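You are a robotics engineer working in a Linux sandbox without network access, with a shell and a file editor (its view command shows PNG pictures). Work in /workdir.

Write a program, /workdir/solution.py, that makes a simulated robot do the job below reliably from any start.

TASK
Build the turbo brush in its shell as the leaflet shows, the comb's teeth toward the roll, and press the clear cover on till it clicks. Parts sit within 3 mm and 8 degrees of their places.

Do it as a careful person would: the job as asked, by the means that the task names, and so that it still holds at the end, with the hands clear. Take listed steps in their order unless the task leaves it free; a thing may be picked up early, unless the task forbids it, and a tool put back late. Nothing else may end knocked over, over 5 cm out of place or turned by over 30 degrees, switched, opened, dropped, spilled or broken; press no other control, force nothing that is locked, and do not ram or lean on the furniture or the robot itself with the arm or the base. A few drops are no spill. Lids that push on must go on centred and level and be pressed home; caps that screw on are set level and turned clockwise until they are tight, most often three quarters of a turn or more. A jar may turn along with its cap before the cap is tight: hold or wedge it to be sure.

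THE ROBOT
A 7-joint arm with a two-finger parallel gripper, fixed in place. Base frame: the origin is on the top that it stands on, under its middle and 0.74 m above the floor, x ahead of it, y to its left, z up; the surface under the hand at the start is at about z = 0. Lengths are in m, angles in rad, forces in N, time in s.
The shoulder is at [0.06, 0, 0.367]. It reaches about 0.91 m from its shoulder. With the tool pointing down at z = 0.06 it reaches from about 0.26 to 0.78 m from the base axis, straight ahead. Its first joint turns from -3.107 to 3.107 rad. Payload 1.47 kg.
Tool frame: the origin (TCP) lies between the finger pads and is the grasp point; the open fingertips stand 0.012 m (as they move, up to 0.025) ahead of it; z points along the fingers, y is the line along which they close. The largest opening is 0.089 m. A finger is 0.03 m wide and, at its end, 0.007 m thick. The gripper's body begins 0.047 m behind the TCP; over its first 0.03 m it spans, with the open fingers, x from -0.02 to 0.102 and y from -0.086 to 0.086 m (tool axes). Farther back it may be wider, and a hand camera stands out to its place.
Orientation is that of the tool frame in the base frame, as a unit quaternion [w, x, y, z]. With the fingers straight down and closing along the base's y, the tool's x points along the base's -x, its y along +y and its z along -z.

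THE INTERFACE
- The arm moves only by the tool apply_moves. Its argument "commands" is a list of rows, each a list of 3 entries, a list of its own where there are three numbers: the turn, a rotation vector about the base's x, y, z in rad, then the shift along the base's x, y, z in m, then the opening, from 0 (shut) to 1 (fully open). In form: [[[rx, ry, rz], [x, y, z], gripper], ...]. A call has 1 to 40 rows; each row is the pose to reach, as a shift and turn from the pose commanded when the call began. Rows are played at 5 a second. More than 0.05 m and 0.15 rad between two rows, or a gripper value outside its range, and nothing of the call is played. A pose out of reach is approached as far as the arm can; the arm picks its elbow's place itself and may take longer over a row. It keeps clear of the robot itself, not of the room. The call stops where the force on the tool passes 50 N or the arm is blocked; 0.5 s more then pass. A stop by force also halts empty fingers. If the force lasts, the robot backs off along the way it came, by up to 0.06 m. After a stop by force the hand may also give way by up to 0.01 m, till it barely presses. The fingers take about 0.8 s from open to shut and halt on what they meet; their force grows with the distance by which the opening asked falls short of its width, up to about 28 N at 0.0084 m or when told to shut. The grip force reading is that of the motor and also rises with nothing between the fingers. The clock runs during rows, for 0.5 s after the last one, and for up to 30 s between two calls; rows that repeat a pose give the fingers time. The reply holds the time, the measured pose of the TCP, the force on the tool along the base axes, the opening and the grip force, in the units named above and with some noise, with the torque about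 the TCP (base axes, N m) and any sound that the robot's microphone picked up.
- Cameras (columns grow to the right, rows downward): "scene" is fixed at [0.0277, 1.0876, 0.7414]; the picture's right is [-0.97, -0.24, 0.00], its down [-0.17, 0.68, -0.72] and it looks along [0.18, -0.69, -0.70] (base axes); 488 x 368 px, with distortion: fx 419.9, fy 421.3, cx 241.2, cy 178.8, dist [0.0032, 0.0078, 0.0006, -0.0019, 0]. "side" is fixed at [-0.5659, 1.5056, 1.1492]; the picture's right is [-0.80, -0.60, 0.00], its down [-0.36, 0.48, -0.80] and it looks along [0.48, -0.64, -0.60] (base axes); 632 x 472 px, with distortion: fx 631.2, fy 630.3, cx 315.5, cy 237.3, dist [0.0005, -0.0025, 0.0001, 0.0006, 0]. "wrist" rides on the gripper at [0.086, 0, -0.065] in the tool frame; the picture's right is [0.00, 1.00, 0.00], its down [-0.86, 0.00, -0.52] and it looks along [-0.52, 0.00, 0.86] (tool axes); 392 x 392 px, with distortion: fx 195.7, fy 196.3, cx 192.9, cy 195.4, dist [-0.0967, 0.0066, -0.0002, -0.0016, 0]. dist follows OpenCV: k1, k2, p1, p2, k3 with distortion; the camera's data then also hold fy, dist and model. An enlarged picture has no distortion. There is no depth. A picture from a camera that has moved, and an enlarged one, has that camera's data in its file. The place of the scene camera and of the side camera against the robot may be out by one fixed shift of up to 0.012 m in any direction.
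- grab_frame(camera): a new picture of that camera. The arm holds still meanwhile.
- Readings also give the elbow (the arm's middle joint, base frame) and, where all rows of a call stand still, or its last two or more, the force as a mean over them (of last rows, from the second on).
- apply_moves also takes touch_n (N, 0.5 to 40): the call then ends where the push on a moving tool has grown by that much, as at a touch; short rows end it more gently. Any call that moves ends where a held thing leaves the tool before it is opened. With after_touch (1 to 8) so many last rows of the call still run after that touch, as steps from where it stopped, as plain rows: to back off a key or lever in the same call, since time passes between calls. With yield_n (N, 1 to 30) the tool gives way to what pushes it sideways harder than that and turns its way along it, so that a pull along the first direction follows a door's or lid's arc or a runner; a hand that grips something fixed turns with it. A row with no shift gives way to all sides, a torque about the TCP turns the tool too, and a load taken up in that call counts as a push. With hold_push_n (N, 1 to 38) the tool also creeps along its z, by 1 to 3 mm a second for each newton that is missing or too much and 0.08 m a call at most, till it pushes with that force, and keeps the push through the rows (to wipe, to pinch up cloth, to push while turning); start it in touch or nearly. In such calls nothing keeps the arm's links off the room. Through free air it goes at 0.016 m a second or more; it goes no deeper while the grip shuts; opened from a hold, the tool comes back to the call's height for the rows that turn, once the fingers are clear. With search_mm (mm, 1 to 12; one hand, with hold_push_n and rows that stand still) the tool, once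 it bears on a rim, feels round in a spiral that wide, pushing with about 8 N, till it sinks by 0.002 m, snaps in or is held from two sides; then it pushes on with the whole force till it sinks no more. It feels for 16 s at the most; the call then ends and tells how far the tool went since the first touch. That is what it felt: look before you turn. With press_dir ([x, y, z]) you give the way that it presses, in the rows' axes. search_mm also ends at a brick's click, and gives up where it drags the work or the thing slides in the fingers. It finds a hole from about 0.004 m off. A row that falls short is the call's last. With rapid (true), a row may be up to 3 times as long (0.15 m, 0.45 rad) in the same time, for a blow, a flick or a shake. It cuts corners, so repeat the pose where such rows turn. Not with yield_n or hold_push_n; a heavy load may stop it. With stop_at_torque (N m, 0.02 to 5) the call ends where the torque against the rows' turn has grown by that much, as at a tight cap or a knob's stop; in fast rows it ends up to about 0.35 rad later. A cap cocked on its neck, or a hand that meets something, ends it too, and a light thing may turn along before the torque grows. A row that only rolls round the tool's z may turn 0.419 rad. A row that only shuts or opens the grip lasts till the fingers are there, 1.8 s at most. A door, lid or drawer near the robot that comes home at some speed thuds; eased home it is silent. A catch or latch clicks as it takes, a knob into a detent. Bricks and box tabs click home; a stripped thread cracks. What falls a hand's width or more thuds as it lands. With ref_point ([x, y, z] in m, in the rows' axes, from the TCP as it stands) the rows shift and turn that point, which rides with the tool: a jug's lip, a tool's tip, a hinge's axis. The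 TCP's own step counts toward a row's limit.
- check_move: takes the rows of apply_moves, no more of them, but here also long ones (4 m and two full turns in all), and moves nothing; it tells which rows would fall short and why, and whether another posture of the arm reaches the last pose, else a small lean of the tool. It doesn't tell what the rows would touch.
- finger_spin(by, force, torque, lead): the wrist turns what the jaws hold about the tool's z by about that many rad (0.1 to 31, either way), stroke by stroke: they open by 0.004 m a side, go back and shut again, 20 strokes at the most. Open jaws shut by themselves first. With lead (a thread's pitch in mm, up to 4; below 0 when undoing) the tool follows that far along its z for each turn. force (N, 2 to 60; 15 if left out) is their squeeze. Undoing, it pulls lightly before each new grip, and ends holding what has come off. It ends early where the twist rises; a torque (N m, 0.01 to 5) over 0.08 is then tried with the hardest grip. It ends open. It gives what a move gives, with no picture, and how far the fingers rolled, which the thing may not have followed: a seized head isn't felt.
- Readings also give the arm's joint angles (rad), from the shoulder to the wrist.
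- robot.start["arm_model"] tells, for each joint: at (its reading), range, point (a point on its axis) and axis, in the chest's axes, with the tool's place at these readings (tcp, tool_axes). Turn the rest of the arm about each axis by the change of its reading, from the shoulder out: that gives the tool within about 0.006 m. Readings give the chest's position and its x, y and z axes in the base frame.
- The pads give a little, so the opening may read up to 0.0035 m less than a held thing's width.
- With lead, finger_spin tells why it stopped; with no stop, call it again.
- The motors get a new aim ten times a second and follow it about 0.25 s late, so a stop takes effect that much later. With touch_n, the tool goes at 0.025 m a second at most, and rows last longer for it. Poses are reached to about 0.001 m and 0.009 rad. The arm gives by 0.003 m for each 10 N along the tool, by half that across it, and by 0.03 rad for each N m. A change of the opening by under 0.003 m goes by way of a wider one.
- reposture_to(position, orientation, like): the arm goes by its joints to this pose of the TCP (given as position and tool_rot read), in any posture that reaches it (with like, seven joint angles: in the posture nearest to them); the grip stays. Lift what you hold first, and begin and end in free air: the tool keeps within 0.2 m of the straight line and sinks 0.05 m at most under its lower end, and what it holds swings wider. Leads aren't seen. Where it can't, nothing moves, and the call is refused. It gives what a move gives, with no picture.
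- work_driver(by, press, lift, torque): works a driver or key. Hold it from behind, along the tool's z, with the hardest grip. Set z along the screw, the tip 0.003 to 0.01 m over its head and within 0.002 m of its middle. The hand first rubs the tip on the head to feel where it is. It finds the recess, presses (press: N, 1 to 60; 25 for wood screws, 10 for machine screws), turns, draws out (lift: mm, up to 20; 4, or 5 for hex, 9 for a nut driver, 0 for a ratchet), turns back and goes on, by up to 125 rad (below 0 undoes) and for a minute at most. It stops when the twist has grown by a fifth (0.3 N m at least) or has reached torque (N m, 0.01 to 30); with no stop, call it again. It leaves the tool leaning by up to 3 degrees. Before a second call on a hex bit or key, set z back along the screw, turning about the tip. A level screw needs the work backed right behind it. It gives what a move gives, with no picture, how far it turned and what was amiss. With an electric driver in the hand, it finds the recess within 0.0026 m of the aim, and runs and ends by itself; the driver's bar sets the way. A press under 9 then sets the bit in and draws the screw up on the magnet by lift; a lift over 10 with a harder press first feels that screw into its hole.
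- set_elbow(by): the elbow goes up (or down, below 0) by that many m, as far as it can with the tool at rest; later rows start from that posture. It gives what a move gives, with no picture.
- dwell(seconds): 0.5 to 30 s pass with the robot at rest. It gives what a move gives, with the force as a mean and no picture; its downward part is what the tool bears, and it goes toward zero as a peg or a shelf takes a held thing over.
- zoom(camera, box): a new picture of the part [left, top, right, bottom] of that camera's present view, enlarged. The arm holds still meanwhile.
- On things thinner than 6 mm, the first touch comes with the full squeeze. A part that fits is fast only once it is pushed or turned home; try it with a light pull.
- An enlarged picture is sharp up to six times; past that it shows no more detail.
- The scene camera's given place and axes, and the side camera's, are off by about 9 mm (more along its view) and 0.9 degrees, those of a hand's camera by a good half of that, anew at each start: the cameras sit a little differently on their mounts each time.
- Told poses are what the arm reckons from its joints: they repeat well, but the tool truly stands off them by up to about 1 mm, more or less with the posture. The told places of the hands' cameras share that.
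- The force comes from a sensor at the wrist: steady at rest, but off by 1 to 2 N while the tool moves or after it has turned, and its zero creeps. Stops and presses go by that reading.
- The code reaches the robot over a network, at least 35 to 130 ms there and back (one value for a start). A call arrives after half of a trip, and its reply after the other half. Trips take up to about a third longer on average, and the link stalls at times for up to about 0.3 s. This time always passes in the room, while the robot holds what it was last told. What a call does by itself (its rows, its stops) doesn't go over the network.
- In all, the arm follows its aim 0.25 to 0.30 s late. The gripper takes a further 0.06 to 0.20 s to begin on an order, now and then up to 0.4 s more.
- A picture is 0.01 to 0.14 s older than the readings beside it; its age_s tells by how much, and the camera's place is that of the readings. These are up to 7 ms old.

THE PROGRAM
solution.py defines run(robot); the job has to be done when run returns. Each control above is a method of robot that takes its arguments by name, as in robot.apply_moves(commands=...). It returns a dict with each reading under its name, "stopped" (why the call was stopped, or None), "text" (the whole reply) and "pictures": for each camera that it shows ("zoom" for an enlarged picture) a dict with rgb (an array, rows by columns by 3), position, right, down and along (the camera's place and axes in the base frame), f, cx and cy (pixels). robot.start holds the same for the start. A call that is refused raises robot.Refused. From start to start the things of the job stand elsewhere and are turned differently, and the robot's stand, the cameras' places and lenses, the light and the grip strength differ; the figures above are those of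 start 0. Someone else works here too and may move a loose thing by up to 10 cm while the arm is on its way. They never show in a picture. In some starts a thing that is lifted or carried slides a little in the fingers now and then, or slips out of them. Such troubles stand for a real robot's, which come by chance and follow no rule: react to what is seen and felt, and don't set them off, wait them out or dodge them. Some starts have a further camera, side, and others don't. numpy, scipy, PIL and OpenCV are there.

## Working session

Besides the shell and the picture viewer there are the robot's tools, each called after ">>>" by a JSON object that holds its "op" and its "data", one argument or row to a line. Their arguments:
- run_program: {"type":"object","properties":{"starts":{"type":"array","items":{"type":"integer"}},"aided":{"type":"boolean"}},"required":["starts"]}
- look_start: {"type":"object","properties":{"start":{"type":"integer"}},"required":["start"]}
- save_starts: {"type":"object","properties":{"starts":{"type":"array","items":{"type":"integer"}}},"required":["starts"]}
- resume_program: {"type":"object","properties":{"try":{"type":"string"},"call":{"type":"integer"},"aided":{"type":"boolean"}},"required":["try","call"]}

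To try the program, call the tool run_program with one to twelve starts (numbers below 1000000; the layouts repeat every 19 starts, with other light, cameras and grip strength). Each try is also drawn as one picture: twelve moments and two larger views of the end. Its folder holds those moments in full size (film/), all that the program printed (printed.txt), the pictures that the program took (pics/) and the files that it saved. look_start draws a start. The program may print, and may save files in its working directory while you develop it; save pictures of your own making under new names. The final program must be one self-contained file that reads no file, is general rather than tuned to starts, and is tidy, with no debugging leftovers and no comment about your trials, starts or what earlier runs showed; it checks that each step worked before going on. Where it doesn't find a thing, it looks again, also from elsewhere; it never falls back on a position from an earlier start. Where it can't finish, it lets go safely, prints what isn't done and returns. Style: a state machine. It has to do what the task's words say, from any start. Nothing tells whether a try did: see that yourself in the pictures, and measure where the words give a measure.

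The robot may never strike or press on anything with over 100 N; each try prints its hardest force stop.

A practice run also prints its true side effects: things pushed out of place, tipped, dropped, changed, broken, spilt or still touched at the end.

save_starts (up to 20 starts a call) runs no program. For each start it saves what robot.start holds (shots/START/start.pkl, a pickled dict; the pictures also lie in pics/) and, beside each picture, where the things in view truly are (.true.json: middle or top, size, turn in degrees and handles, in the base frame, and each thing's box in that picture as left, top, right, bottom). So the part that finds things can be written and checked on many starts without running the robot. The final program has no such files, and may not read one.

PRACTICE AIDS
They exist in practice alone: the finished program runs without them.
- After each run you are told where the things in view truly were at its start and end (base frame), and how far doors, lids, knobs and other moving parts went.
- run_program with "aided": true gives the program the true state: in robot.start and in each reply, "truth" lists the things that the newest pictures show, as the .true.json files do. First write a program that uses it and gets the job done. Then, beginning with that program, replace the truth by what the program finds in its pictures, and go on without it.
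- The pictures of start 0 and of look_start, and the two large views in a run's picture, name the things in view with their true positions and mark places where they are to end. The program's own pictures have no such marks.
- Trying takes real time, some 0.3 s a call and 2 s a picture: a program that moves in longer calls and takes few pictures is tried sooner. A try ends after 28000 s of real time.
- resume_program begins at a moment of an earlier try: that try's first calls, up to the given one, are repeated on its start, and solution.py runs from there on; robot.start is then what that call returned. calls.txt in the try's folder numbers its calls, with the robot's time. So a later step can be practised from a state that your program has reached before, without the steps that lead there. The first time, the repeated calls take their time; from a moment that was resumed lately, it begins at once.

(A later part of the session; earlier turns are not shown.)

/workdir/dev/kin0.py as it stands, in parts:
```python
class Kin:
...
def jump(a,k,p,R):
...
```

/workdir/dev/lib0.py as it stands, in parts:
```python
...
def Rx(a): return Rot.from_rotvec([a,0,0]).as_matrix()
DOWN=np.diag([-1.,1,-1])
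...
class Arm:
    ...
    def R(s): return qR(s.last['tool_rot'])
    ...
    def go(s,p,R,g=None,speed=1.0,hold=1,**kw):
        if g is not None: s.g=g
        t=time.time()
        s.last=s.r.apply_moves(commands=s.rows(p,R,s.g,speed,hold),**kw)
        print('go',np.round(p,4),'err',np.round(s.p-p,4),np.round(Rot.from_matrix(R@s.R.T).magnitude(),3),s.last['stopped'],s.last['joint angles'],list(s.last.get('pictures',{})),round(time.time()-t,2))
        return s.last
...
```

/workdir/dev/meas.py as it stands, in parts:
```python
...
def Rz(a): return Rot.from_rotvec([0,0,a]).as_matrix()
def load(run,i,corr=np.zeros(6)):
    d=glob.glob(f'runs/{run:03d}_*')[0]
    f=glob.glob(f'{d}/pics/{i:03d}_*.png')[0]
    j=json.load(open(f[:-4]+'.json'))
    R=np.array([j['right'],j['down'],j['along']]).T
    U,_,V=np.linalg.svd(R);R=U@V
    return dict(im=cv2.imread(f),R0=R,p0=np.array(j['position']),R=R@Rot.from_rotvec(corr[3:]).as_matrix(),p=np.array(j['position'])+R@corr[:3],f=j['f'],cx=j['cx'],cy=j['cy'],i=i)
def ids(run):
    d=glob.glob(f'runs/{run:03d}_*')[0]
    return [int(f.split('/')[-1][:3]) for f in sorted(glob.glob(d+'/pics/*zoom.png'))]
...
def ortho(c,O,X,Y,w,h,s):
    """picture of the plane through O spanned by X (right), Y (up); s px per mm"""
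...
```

View /workdir/pics/m1.png

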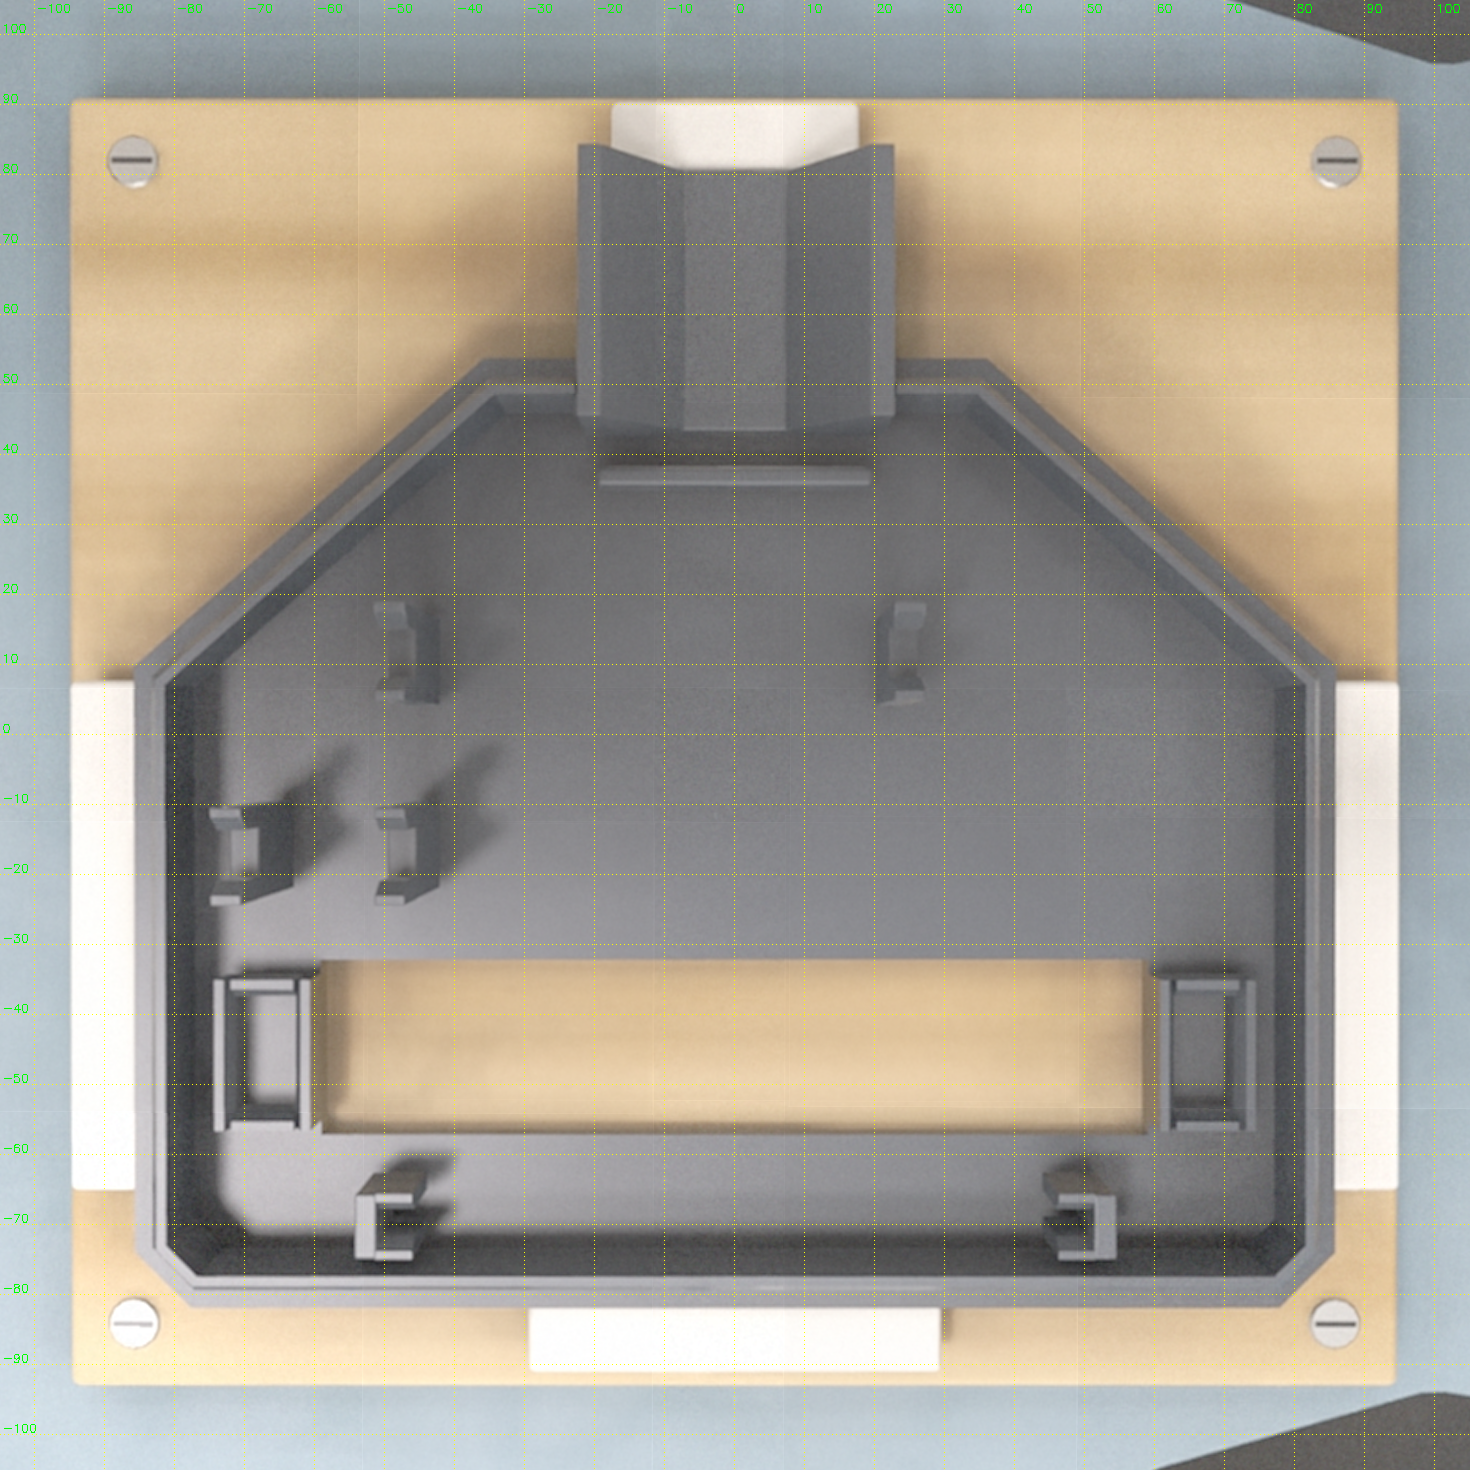

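```bash
cd /workdir; cat >> dev/meas.py <<'EOF'
def grid(im,cx,cy,w,h,s,step=5):
    for g in range(-400,401,step):
        u=int(round((g-cx+w/2)*s-.5)); v=int(round((cy+h/2-g)*s-.5))
        if 0<=u<im.shape[1]:
            im[::5,u]=(0,255,255); cv2.putText(im,str(g),(u+2,12),0,0.4,(0,255,0),1)
        if 0<=v<im.shape[0]:
            im[v,::5]=(0,255,255); cv2.putText(im,str(g),(2,v-2),0,0.4,(0,255,0),1)
    return im
def section(cams,O,R,axis,val,cu,cv,w,h,s,gamma=0.5,step=5):
    """axis 'x': plane x=val with (y,z); 'y': (x,z); 'z': (x,y)"""
    i,j,k={'x':(1,2,0),'y':(0,2,1),'z':(0,1,2)}[axis]
    acc=0;W=0
    for c in cams:
        im,m=ortho(c,O+1e-3*(R[:,i]*cu+R[:,j]*cv+R[:,k]*val),R[:,i],R[:,j],w,h,s)
        acc=acc+im*m[...,None].astype(float);W=W+m[...,None]
    im=(255*(acc/np.maximum(W,1)/255)**gamma).astype(np.uint8)
    im=grid(im,cu,cv,w,h,s,step); cv2.putText(im,f'{axis}={val}',(30,30),0,0.6,(0,0,255),2)
    return im
EOF
cat > dev/s1.py <<'EOF'
import sys; sys.path.insert(0,'dev')
from meas import *
x=np.load('dev/c6.npy');O=x[6:9];R=Rot.from_rotvec(x[9:12]).as_matrix()
I=ids(6); V=[[load(6,i,x[:6]) for i in I[10*k+1:10*k+10]] for k in range(5)]
for v in V: print((v[0]['p']-O)@R)
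ims=[section(V[1],O,R,'x',-48,-20,25,130,44,11),section(V[3],O,R,'x',-44,-20,25,130,44,11),section(V[3],O,R,'x',-60,-20,25,130,44,11)]
cv2.imwrite('pics/m1.png',np.vstack(ims))
ims=[section(V[2],O,R,'y',82,0,25,130,44,11),section(V[4],O,R,'y',43,0,25,130,44,11),section(V[2],O,R,'y',-64,-30,25,130,44,11)]
cv2.imwrite('pics/m2.png',np.vstack(ims))
EOF
python3 dev/s1.py
```

```text
[-0.0019499  -0.0026572   0.27125631]
[-0.16327238 -0.00109187  0.21001784]
[-0.00125015  0.16395311  0.21204186]
[0.16351141 0.00194003 0.21073494]
[ 0.00259732 -0.16421278  0.21003565]
```

View /workdir/pics/m1.png

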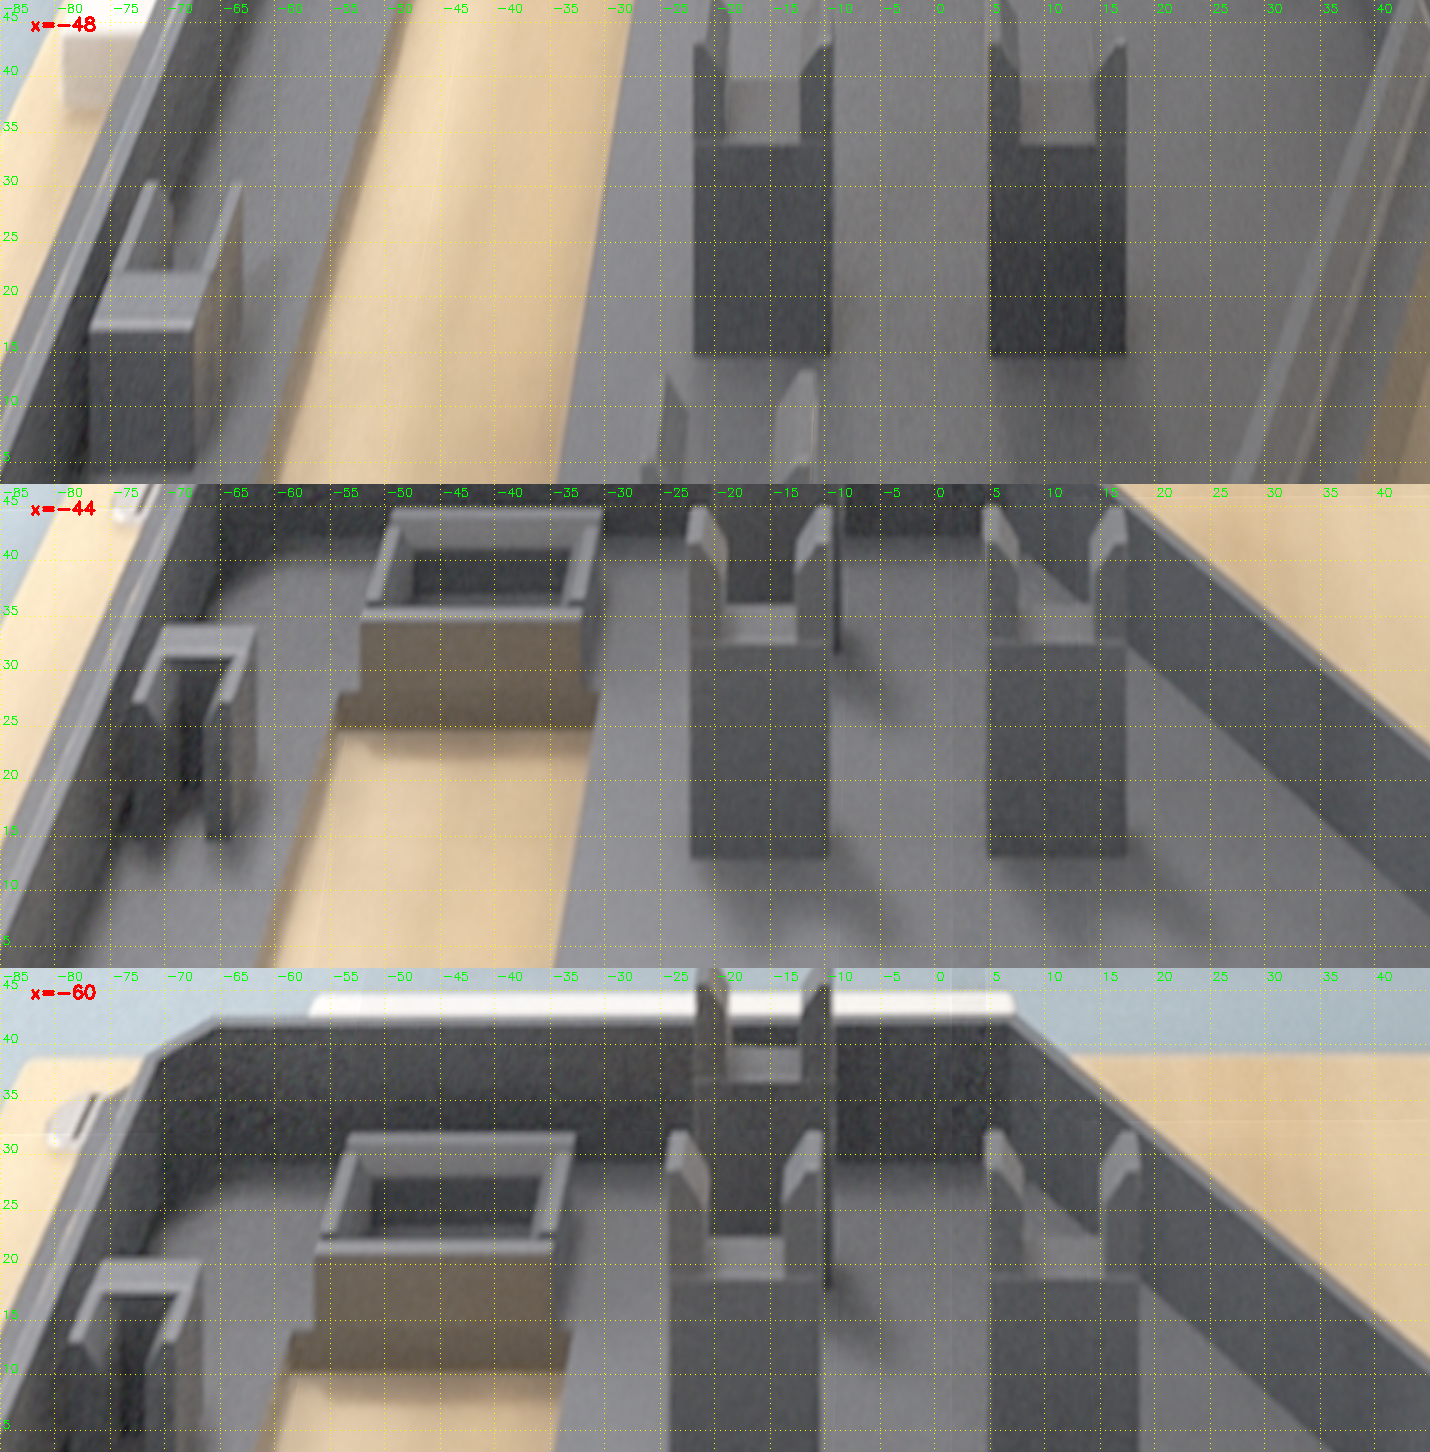

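View /workdir/pics/m2.png

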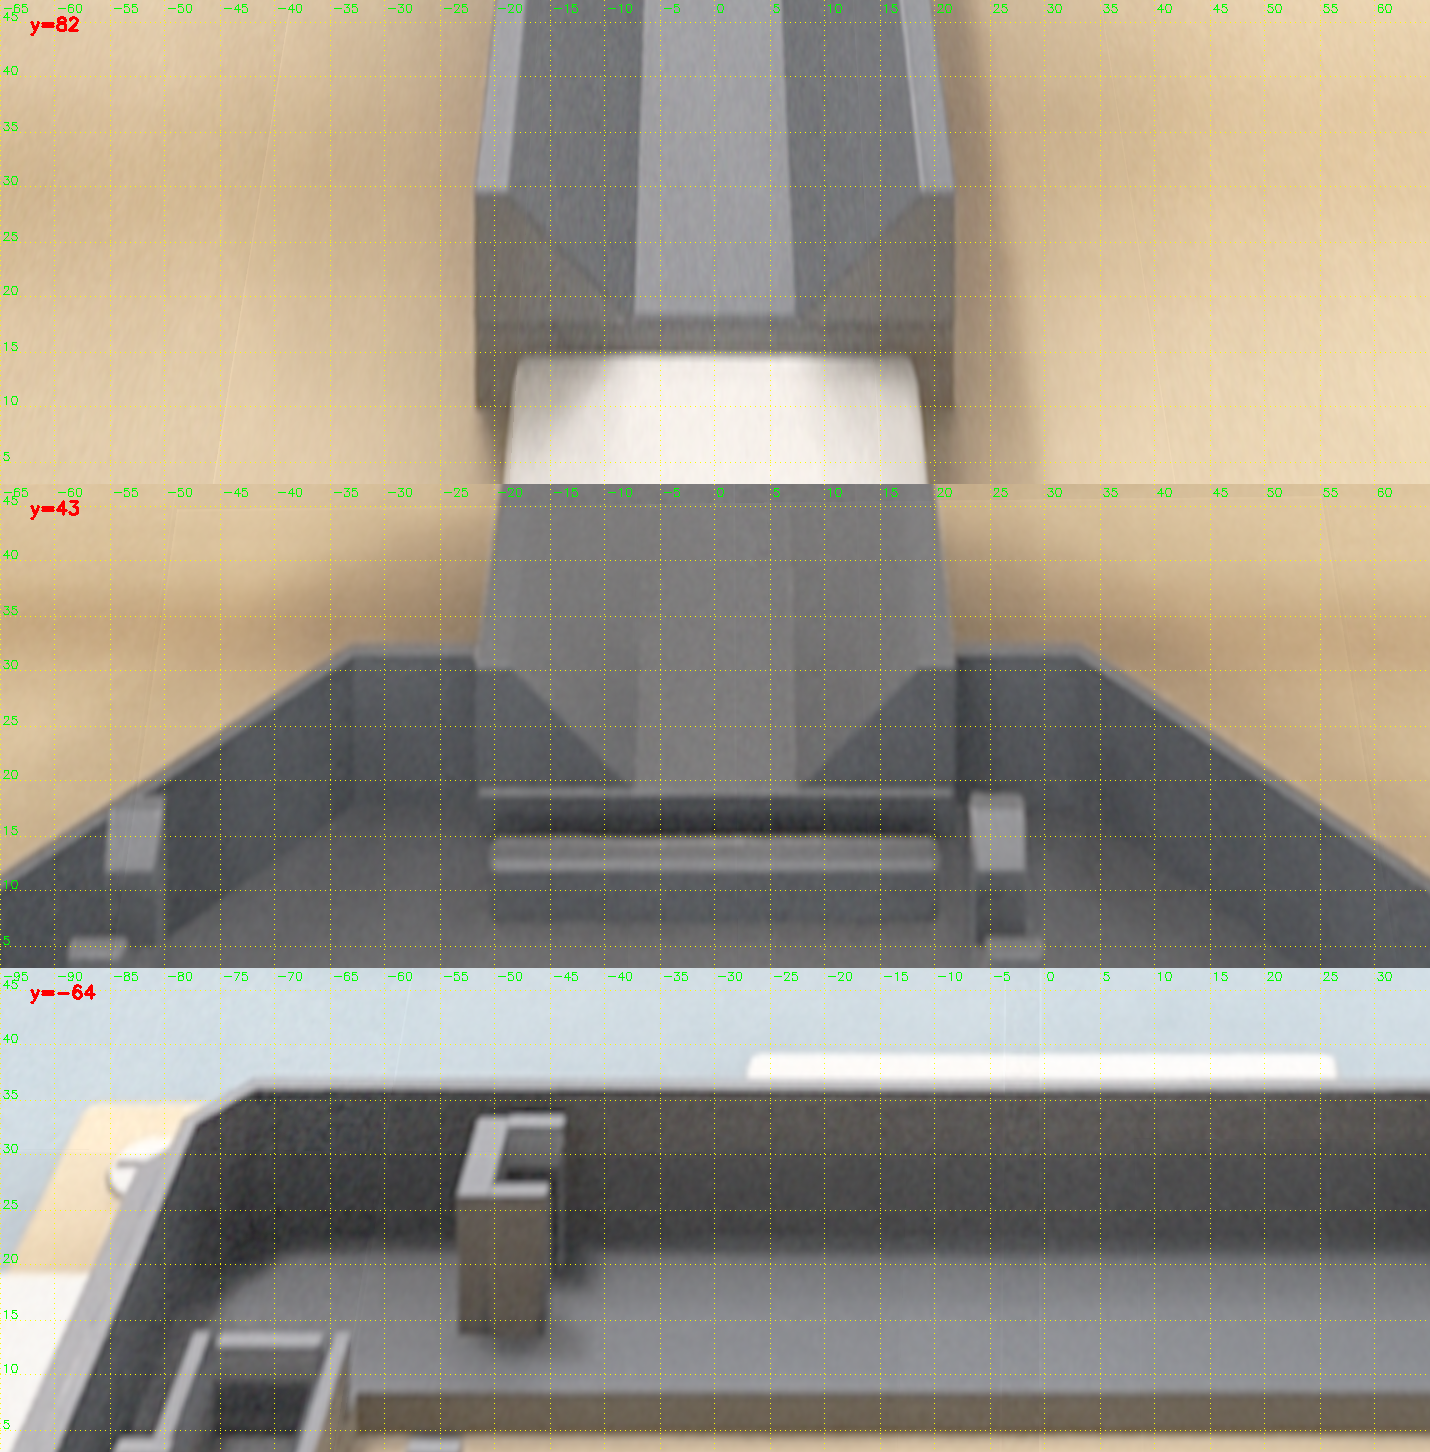

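```bash
cd /workdir; cat > dev/s2.py <<'EOF'
import sys; sys.path.insert(0,'dev')
from meas import *
x=np.load('dev/c7.npy')[:6]
L=lambda r,*I:[load(r,i,x) for i in I]
O=np.array([0.601,0.279,0]);R=Rz(np.radians(-129))
cv2.imwrite('pics/m1.png',np.vstack([section(L(8,17,19,20),O,R,'z',34,0,-80,170,44,10,0.8),section(L(8,21,22),O,R,'z',34,0,0,170,50,10,0.8),section(L(8,23),O,R,'z',34,0,90,170,44,10,0.8)]))
print((L(8,17)[0]['p']-O)@R)
cv2.imwrite('pics/m2.png',section(L(8,16),O,R,'z',9,0,10,200,290,4,0.8,10))
EOF
python3 dev/s2.py
```

```text
[-0.00143077 -0.00153031  0.30054168]
```

View /workdir/pics/m1.png

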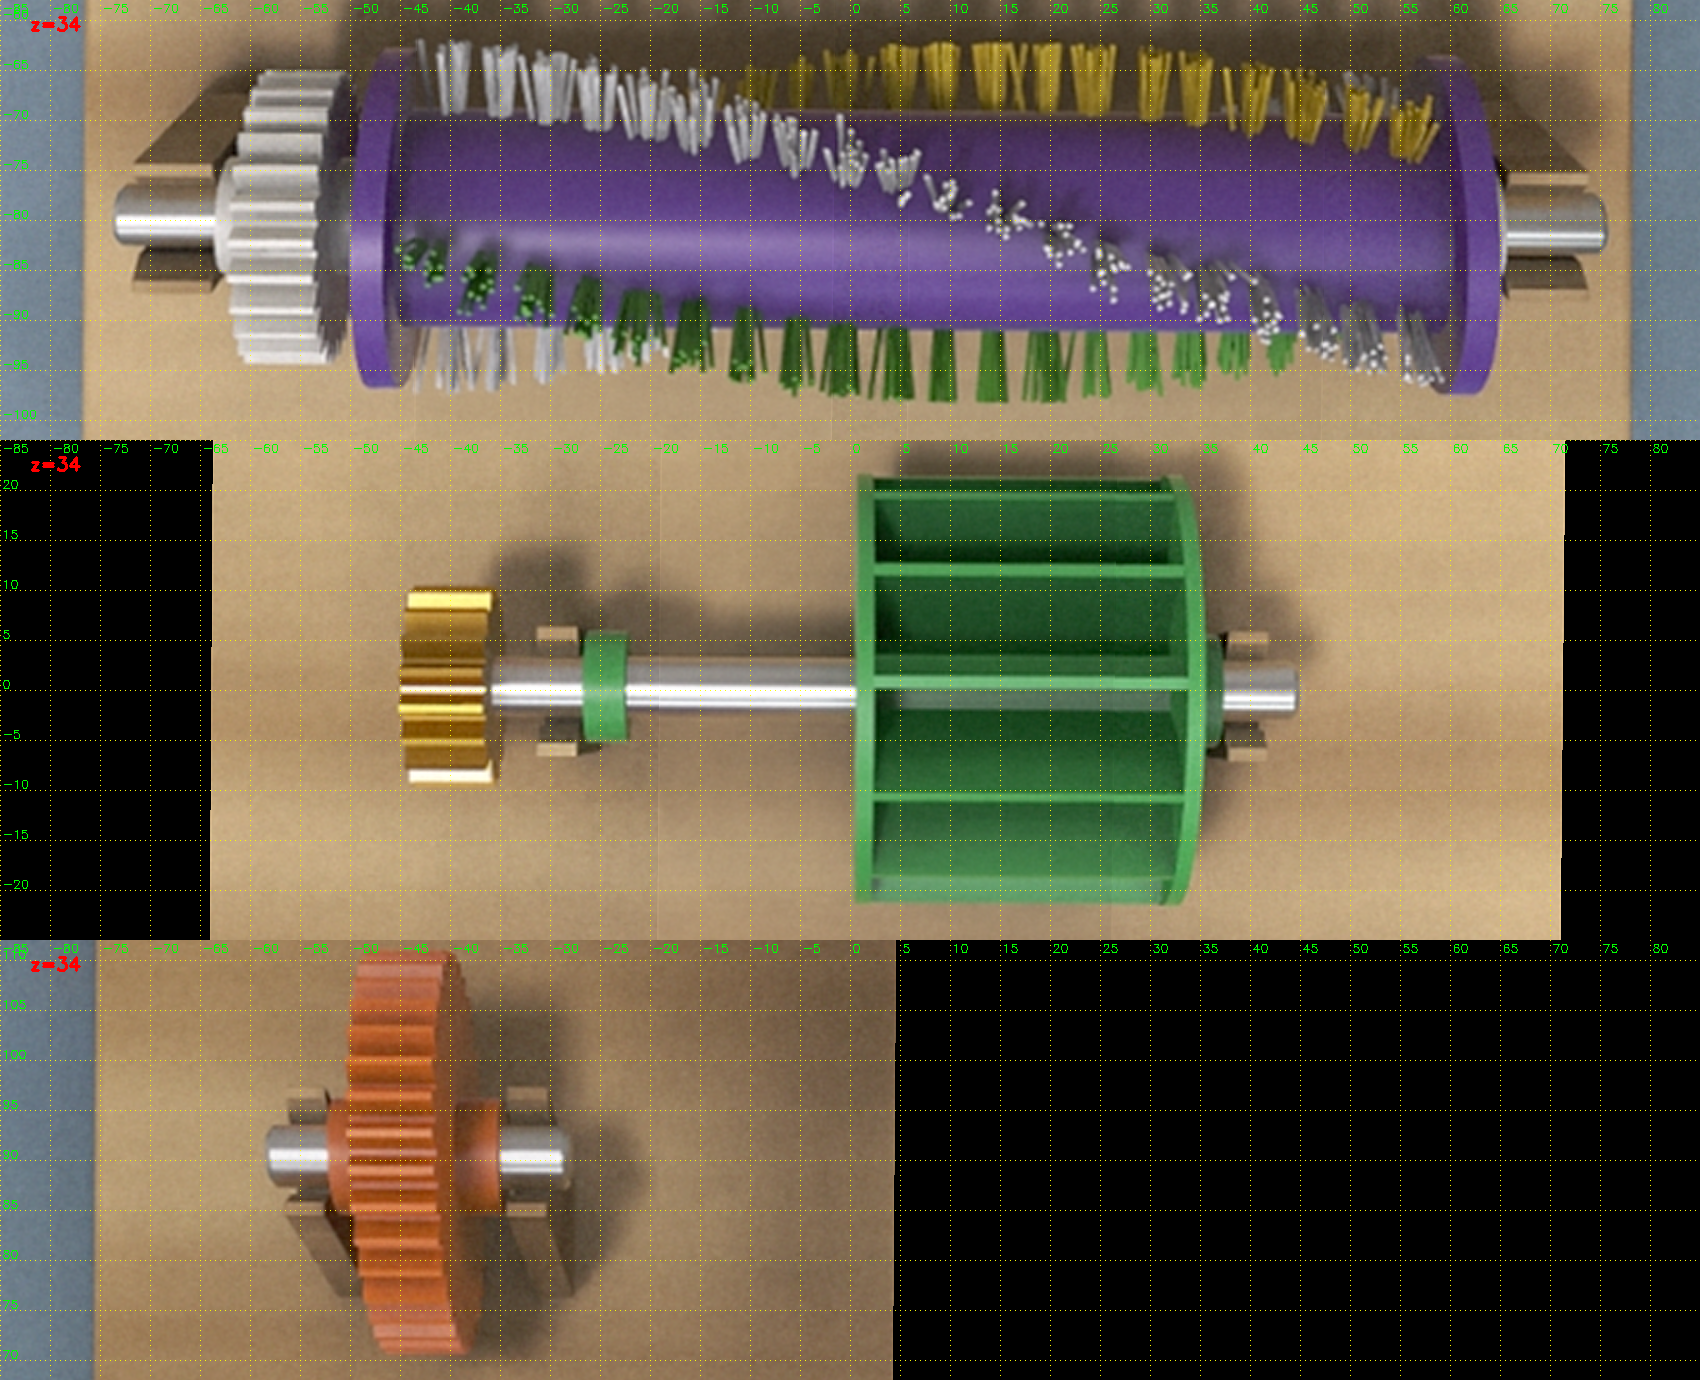

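View /workdir/pics/m2.png

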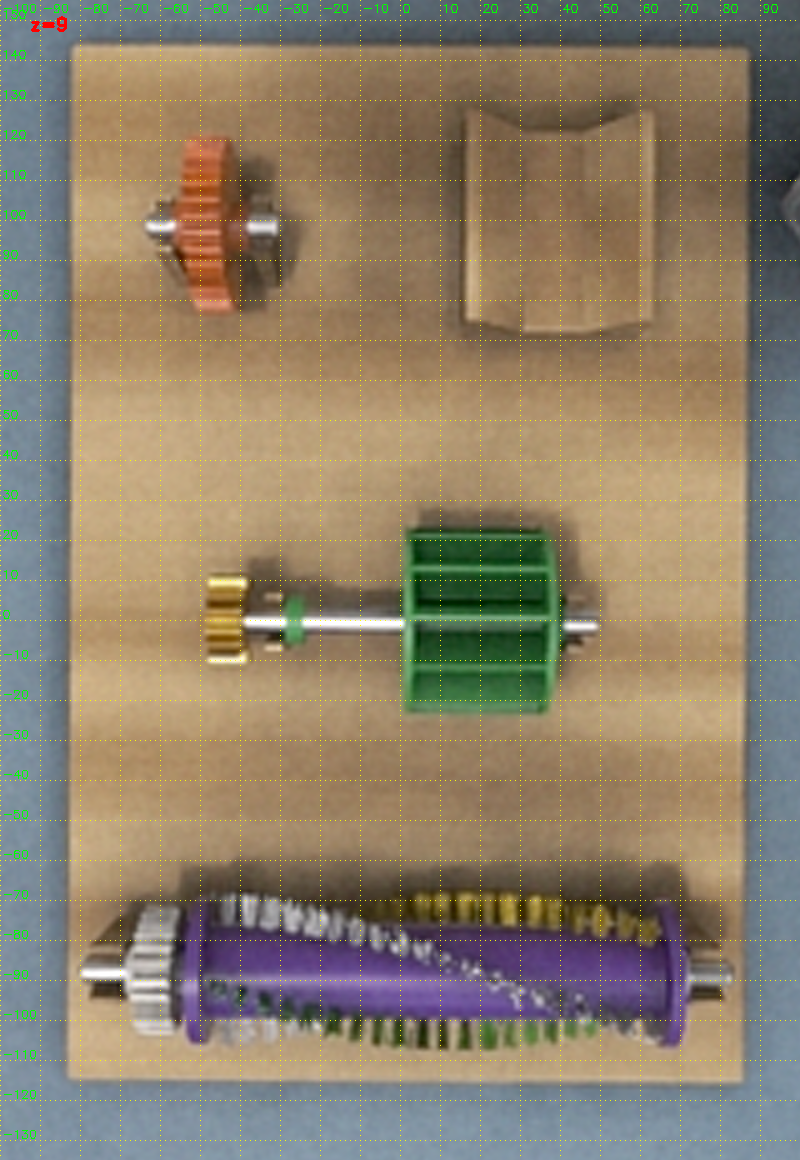

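```bash
cd /workdir; cat > dev/s2.py <<'EOF'
import sys; sys.path.insert(0,'dev')
from meas import *
x=np.load('dev/c7.npy')[:6]
L=lambda r,*I:[load(r,i,x) for i in I]
def pad(ims):
    w=max(i.shape[1] for i in ims); return np.vstack([np.pad(i,((0,0),(0,w-i.shape[1]),(0,0))) for i in ims])
O=np.array([0.306,-0.026,0]);R=Rz(np.radians(-114))
print((L(7,41)[0]['p']-O)@R,(L(7,52)[0]['p']-O)@R)
a=[section(L(7,52,53),O,R,'z',39,0,0,120,24,12,0.6),section(L(7,41,42),O,R,'y',-0.5,0,25,120,40,12,0.5),section(L(7,41,42),O,R,'y',3.5,0,25,120,40,12,0.5)]
O=np.array([0.308,0.201,0]);R=Rz(np.radians(-43))
a.append(np.hstack([section(L(7,62),O,R,'z',25,0,0,30,34,14,0.8),section(L(7,65),O,R,'x',-4,0,14,30,34,14,0.8),section(L(7,69),O,R,'y',8,0,14,30,34,14,0.8)]))
cv2.imwrite('pics/m1.png',pad(a))
O=np.array([0.37,-0.162,0]);R=Rz(np.radians(-140))
print((L(7,92)[0]['p']-O)@R,(L(7,84)[0]['p']-O)@R,(L(7,77)[0]['p']-O)@R)
a=[section(L(7,92,93,94,95),O,R,'z',0,0,0,200,160,6,0.8,10),section(L(7,84,85,86,87),O,R,'x',-86,0,30,160,70,7,0.8),section(L(7,84,85,86,87),O,R,'x',-6,0,40,160,50,7,0.8)]
cv2.imwrite('pics/m2.png',pad(a))
EOF
python3 dev/s2.py
```

```text
[1.98233130e-05 1.40449924e-01 1.88804183e-01] [-0.00217608  0.00090103  0.24074237]
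[-0.00169055  0.00115227  0.27553803] [-0.1598767   0.00164792  0.21660094] [1.03147816e-04 1.59589775e-01 2.17503416e-01]
```

View /workdir/pics/m1.png

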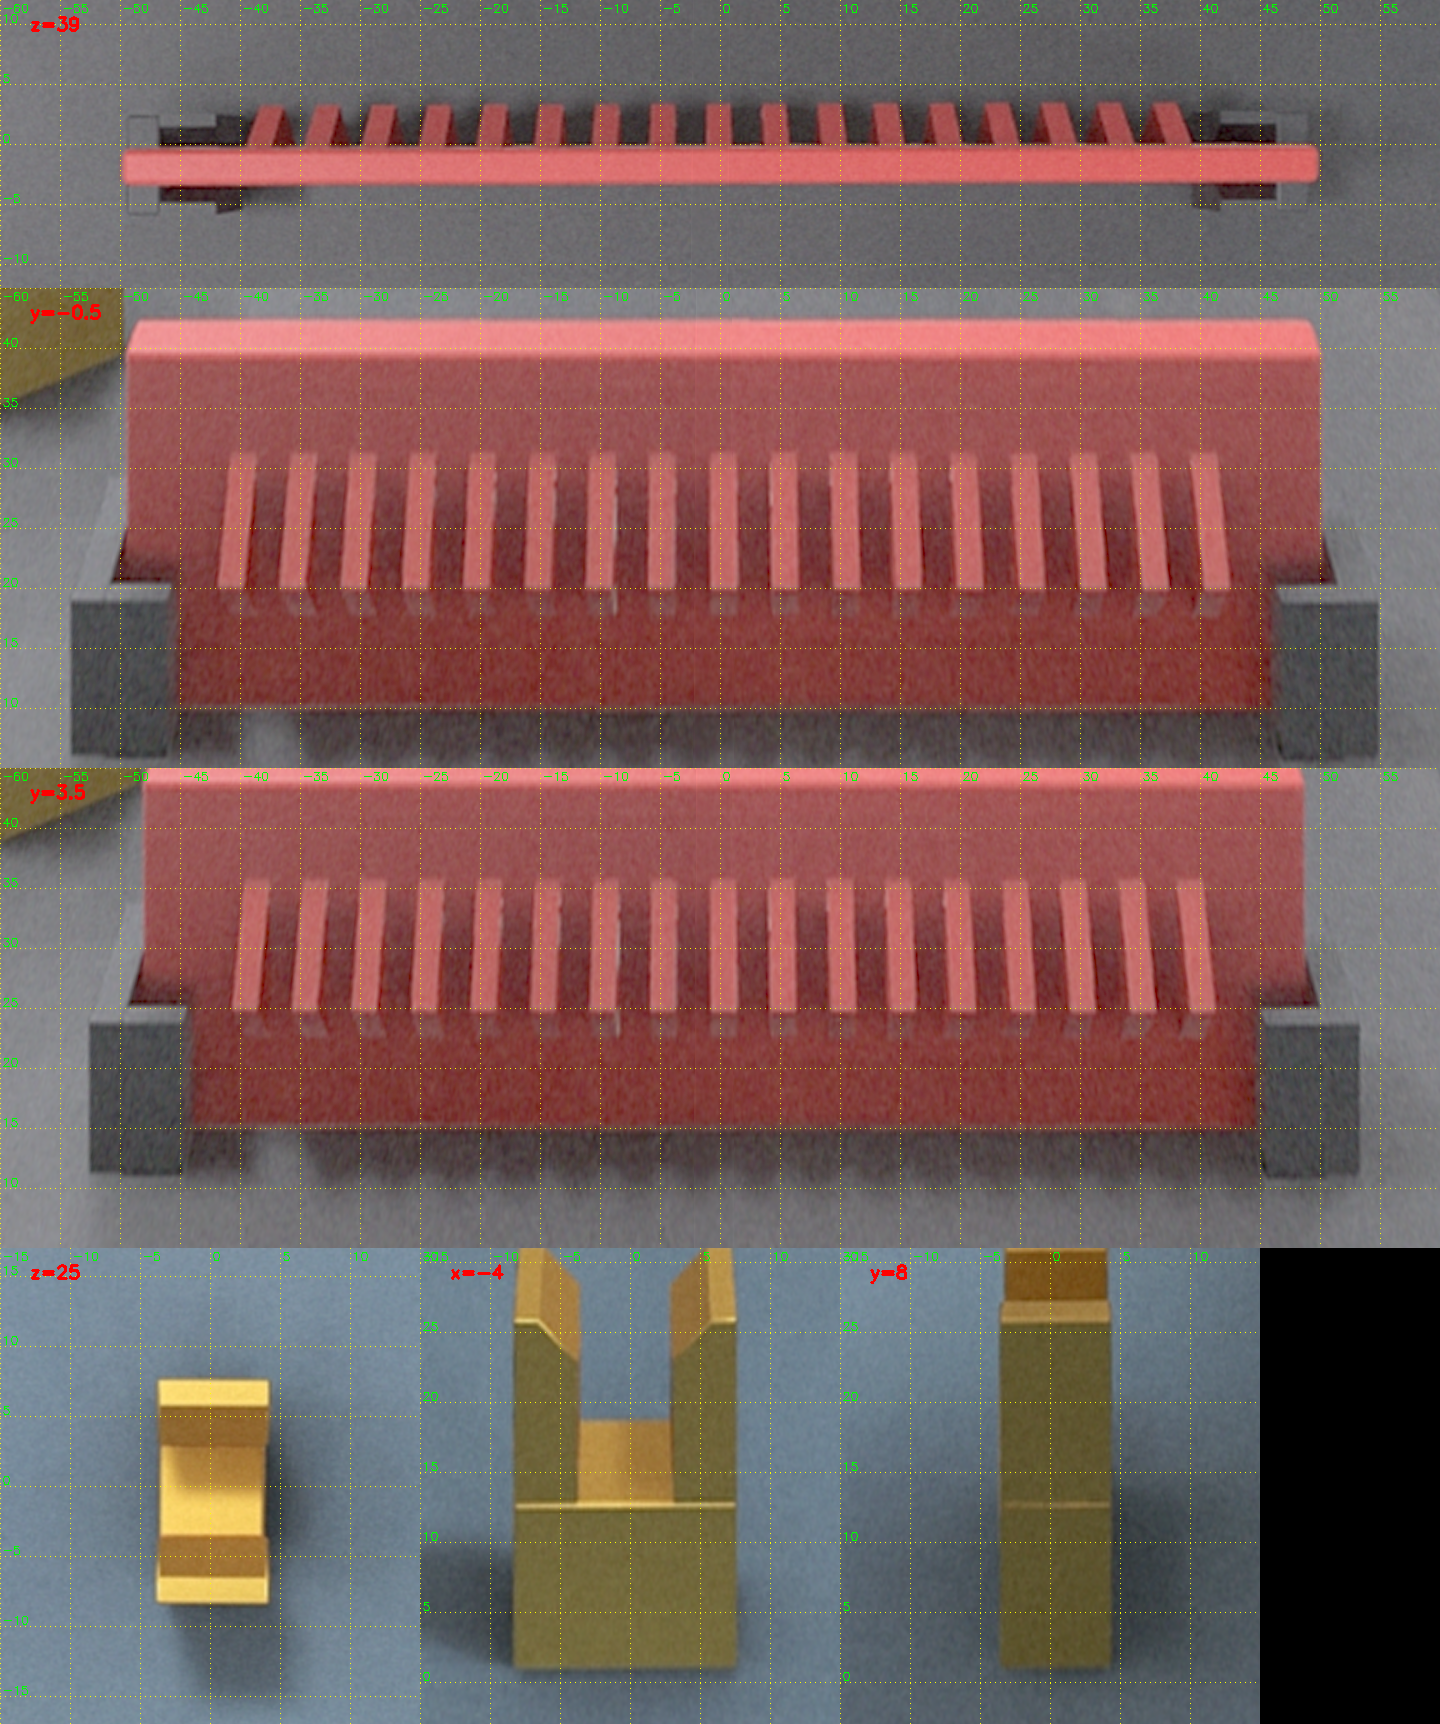

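View /workdir/pics/m2.png

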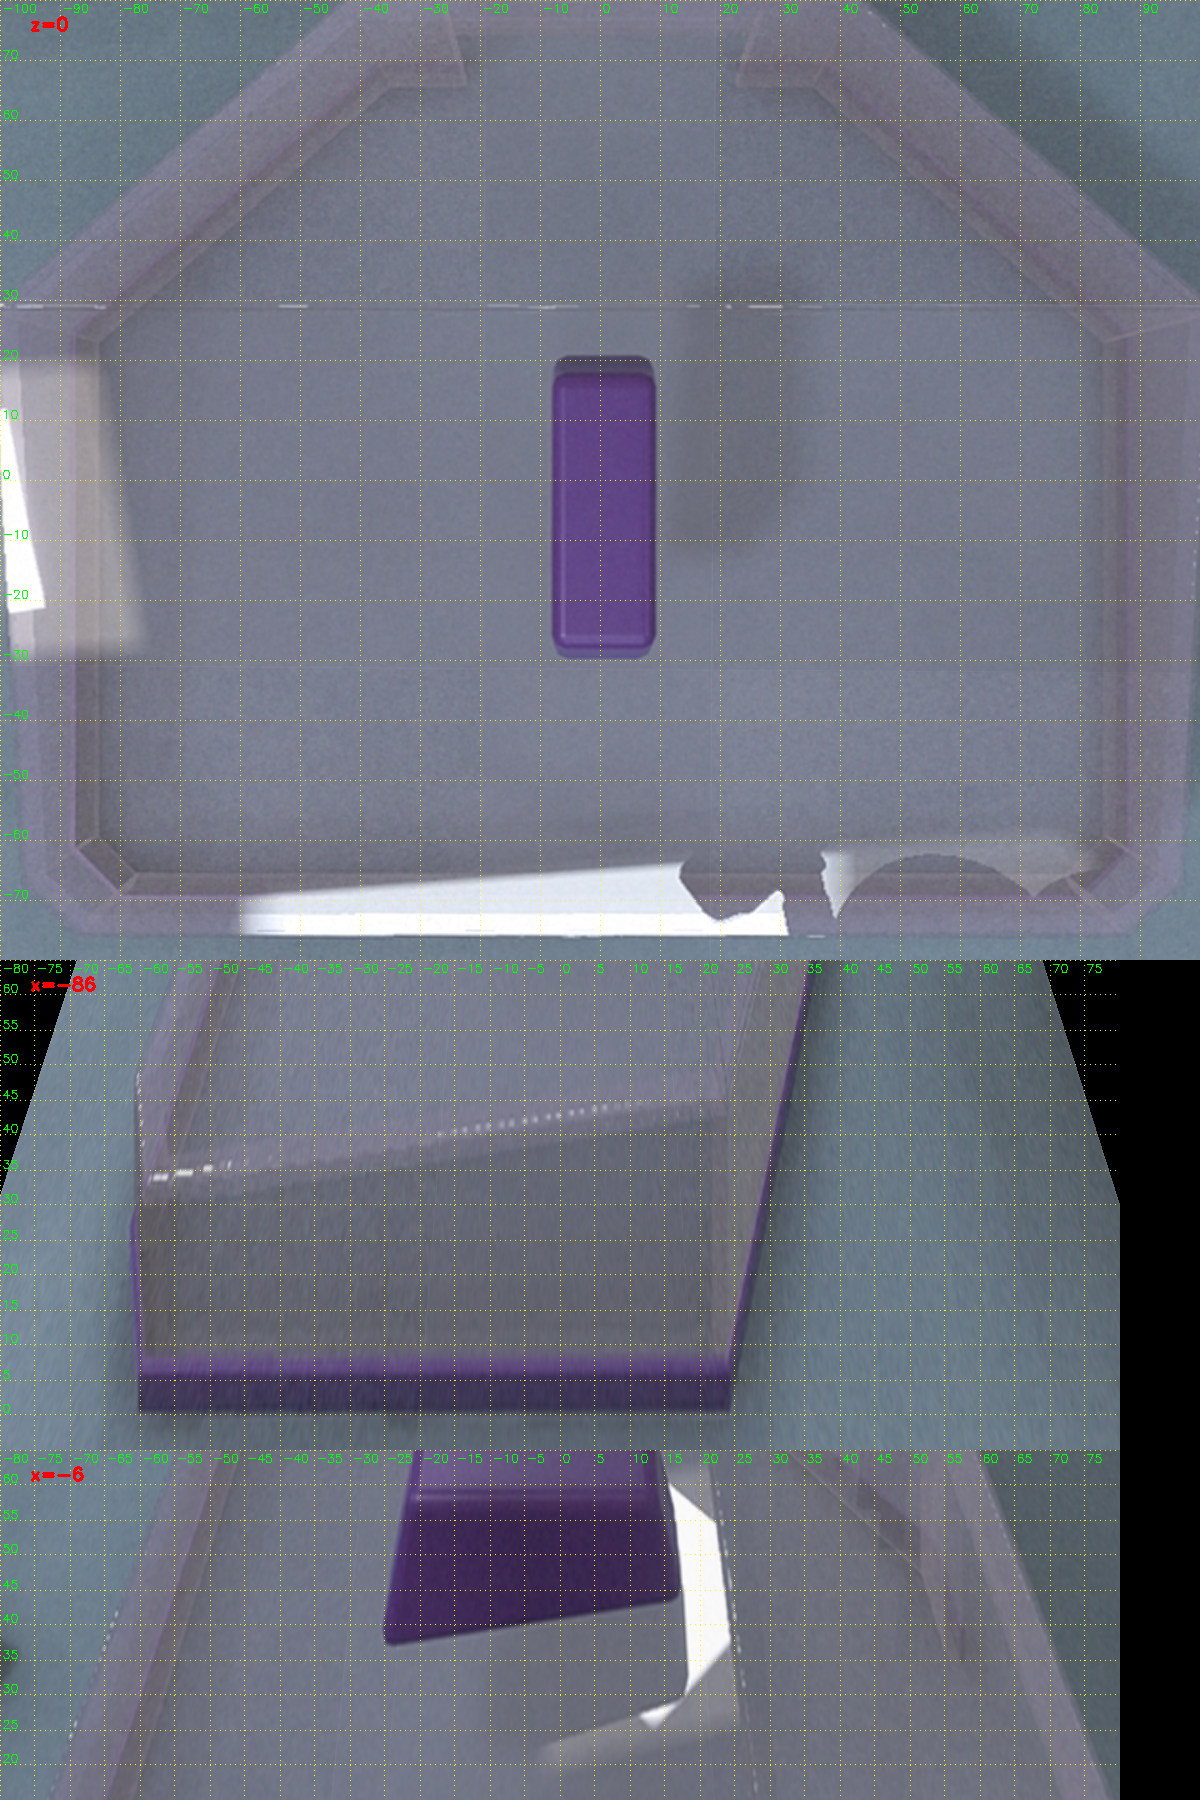

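```bash
cd /workdir; cat > dev/e1.py <<'EOF'
def run(robot):
    a=Arm(robot);k=Kin(robot.start)
    cam=robot.start['pictures']['scene']
    def shot(P,z):
        d=np.array(P)-cam['position']; u,v=cam['cx']+cam['f']*d@cam['right']/(d@cam['along']),cam['cy']+cam['f']*d@cam['down']/(d@cam['along'])
        w,h=244/z,184/z; u=np.clip(u,w,488-w);v=np.clip(v,h,368-h)
        robot.zoom(camera='scene',box=[int(u-w),int(v-h),int(u+w),int(v+h)])
    P=np.array([0.42,0.3,0.16])
    for yaw in (np.pi,np.pi/2):
      for g in (1,0.2):
        R=Rx(-0.65)@Rz(yaw)@DOWN
        jump(a,k,P,R); a.go(P,R,g=g,hold=5); print(a.last['position'],a.last['tool_rot'],a.last['finger_gap'])
        shot(P-0.1*R[:,2],1.6);shot(P-0.03*R[:,2],3.5)
    robot.zoom(camera='scene',box=[280,80,488,280])
EOF
cat dev/lib0.py dev/kin0.py dev/e1.py > solution.py
```

```text
(no output)
```

>>> {"op": "run_program", "data": {
  "starts": [10],
  "aided": true
}}

```text
start 10: the program ran to its end; ended at 17 s after 17 calls; force stops 0; side effects: none; picture: runs/010_start10/film.png
truly, at the start (base frame, m): red comb middle [0.306, -0.026, 0.024], turned -114.0 degrees; bearing block middle [0.308, 0.201, 0.013], turned -43.0 degrees; bearing block middle [0.307, 0.048, 0.022], turned -48.0 degrees; small brush roll middle [0.538, 0.328, 0.034], turned -129.0 degrees; green turbine middle [0.601, 0.279, 0.034], turned -129.0 degrees; orange gear middle [0.698, 0.256, 0.034], turned -129.0 degrees; hose neck middle [0.615, 0.106, 0.019], turned -165.0 degrees; clear turbo brush cover middle [0.37, -0.162, 0.029], turned -140.0 degrees; turbo brush shell middle [0.462, 0.097, 0.026], turned -135.0 degrees; turbo brush leaflet middle [0.662, -0.149, 0.133], turned -134.0 degrees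; comb board middle [0.278, -0.014, 0.011], turned -114.0 degrees; axle board middle [0.611, 0.269, 0.019], turned -129.0 degrees
truly, at the end (base frame, m): red comb middle [0.306, -0.026, 0.024], turned -114.0 degrees; bearing block middle [0.308, 0.201, 0.013], turned -43.0 degrees; bearing block middle [0.307, 0.048, 0.022], turned -48.0 degrees; small brush roll middle [0.538, 0.328, 0.034], turned -129.0 degrees; green turbine middle [0.601, 0.279, 0.034], turned -129.0 degrees; orange gear middle [0.698, 0.256, 0.034], turned -129.0 degrees; hose neck middle [0.615, 0.106, 0.019], turned -165.0 degrees; clear turbo brush cover middle [0.37, -0.162, 0.029], turned -140.0 degrees; turbo brush shell middle [0.462, 0.097, 0.026], turned -135.0 degrees; axle board middle [0.611, 0.269, 0.019], turned -129.0 degrees; comb board middle [0.278, -0.014, 0.011], turned -114.0 degrees
jump [0.42 0.3  0.16] ik [ 0.88  0.61  0.    1.73 -0.4   1.36  1.08] 0.0 got [ 0.89  0.61 -0.01  1.73 -0.4   1.36  1.08] err [-0.0003  0.0003  0.0001] 0.006 model [-0.0002  0.0001  0.0003] T 5.0 3.0 None
go [0.42 0.3  0.16] err [0.0004 0.     0.0001] 0.008 None [0.89, 0.606, -0.01, 1.726, -0.396, 1.353, 1.079] [] 1.49
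[0.4204, 0.3, 0.1601] [0.316, 0.949, -0.002, -0.001] 0.0887
jump [0.42 0.3  0.16] ik [ 0.88  0.61  0.    1.73 -0.4   1.36  1.08] 0.0 got [ 0.89  0.61 -0.01  1.73 -0.4   1.35  1.08] err [0.0004 0.     0.    ] 0.008 model [0.0003 0.0002 0.0002] T 1.0 0.5 None
go [0.42 0.3  0.16] err [-0.0003 -0.0001  0.    ] 0.007 None [0.895, 0.611, -0.01, 1.723, -0.403, 1.361, 1.079] [] 0.99
[0.4197, 0.2999, 0.16] [0.322, 0.947, 0.002, 0.001] 0.018
jump [0.42 0.3  0.16] ik [ 0.88  0.61  0.    1.73 -0.4   1.36  2.65] 0.0 got [ 0.91  0.61 -0.03  1.72 -0.39  1.35  2.64] err [ 0.0003  0.0005 -0.0002] 0.004 model [-0.0006  0.0005 -0.0001] T 2.7 1.4 None
go [0.42 0.3  0.16] err [-0.0005 -0.0008  0.0005] 0.007 None [0.909, 0.611, -0.028, 1.723, -0.389, 1.361, 2.644] [] 1.38
[0.4195, 0.2992, 0.1605] [-0.229, -0.669, 0.67, -0.227] 0.0887
jump [0.42 0.3  0.16] ik [ 0.88  0.61  0.    1.73 -0.4   1.36  2.65] 0.0 got [ 0.91  0.61 -0.03  1.73 -0.39  1.35  2.64] err [ 0.0002 -0.0002  0.0001] 0.003 model [-0.0007  0.001   0.0005] T 0.9 0.5 None
go [0.42 0.3  0.16] err [-0.0003  0.     -0.0002] 0.006 None [0.909, 0.611, -0.028, 1.721, -0.389, 1.36, 2.644] [] 0.92
[0.4197, 0.3, 0.1598] [-0.228, -0.669, 0.67, -0.227] 0.018
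```

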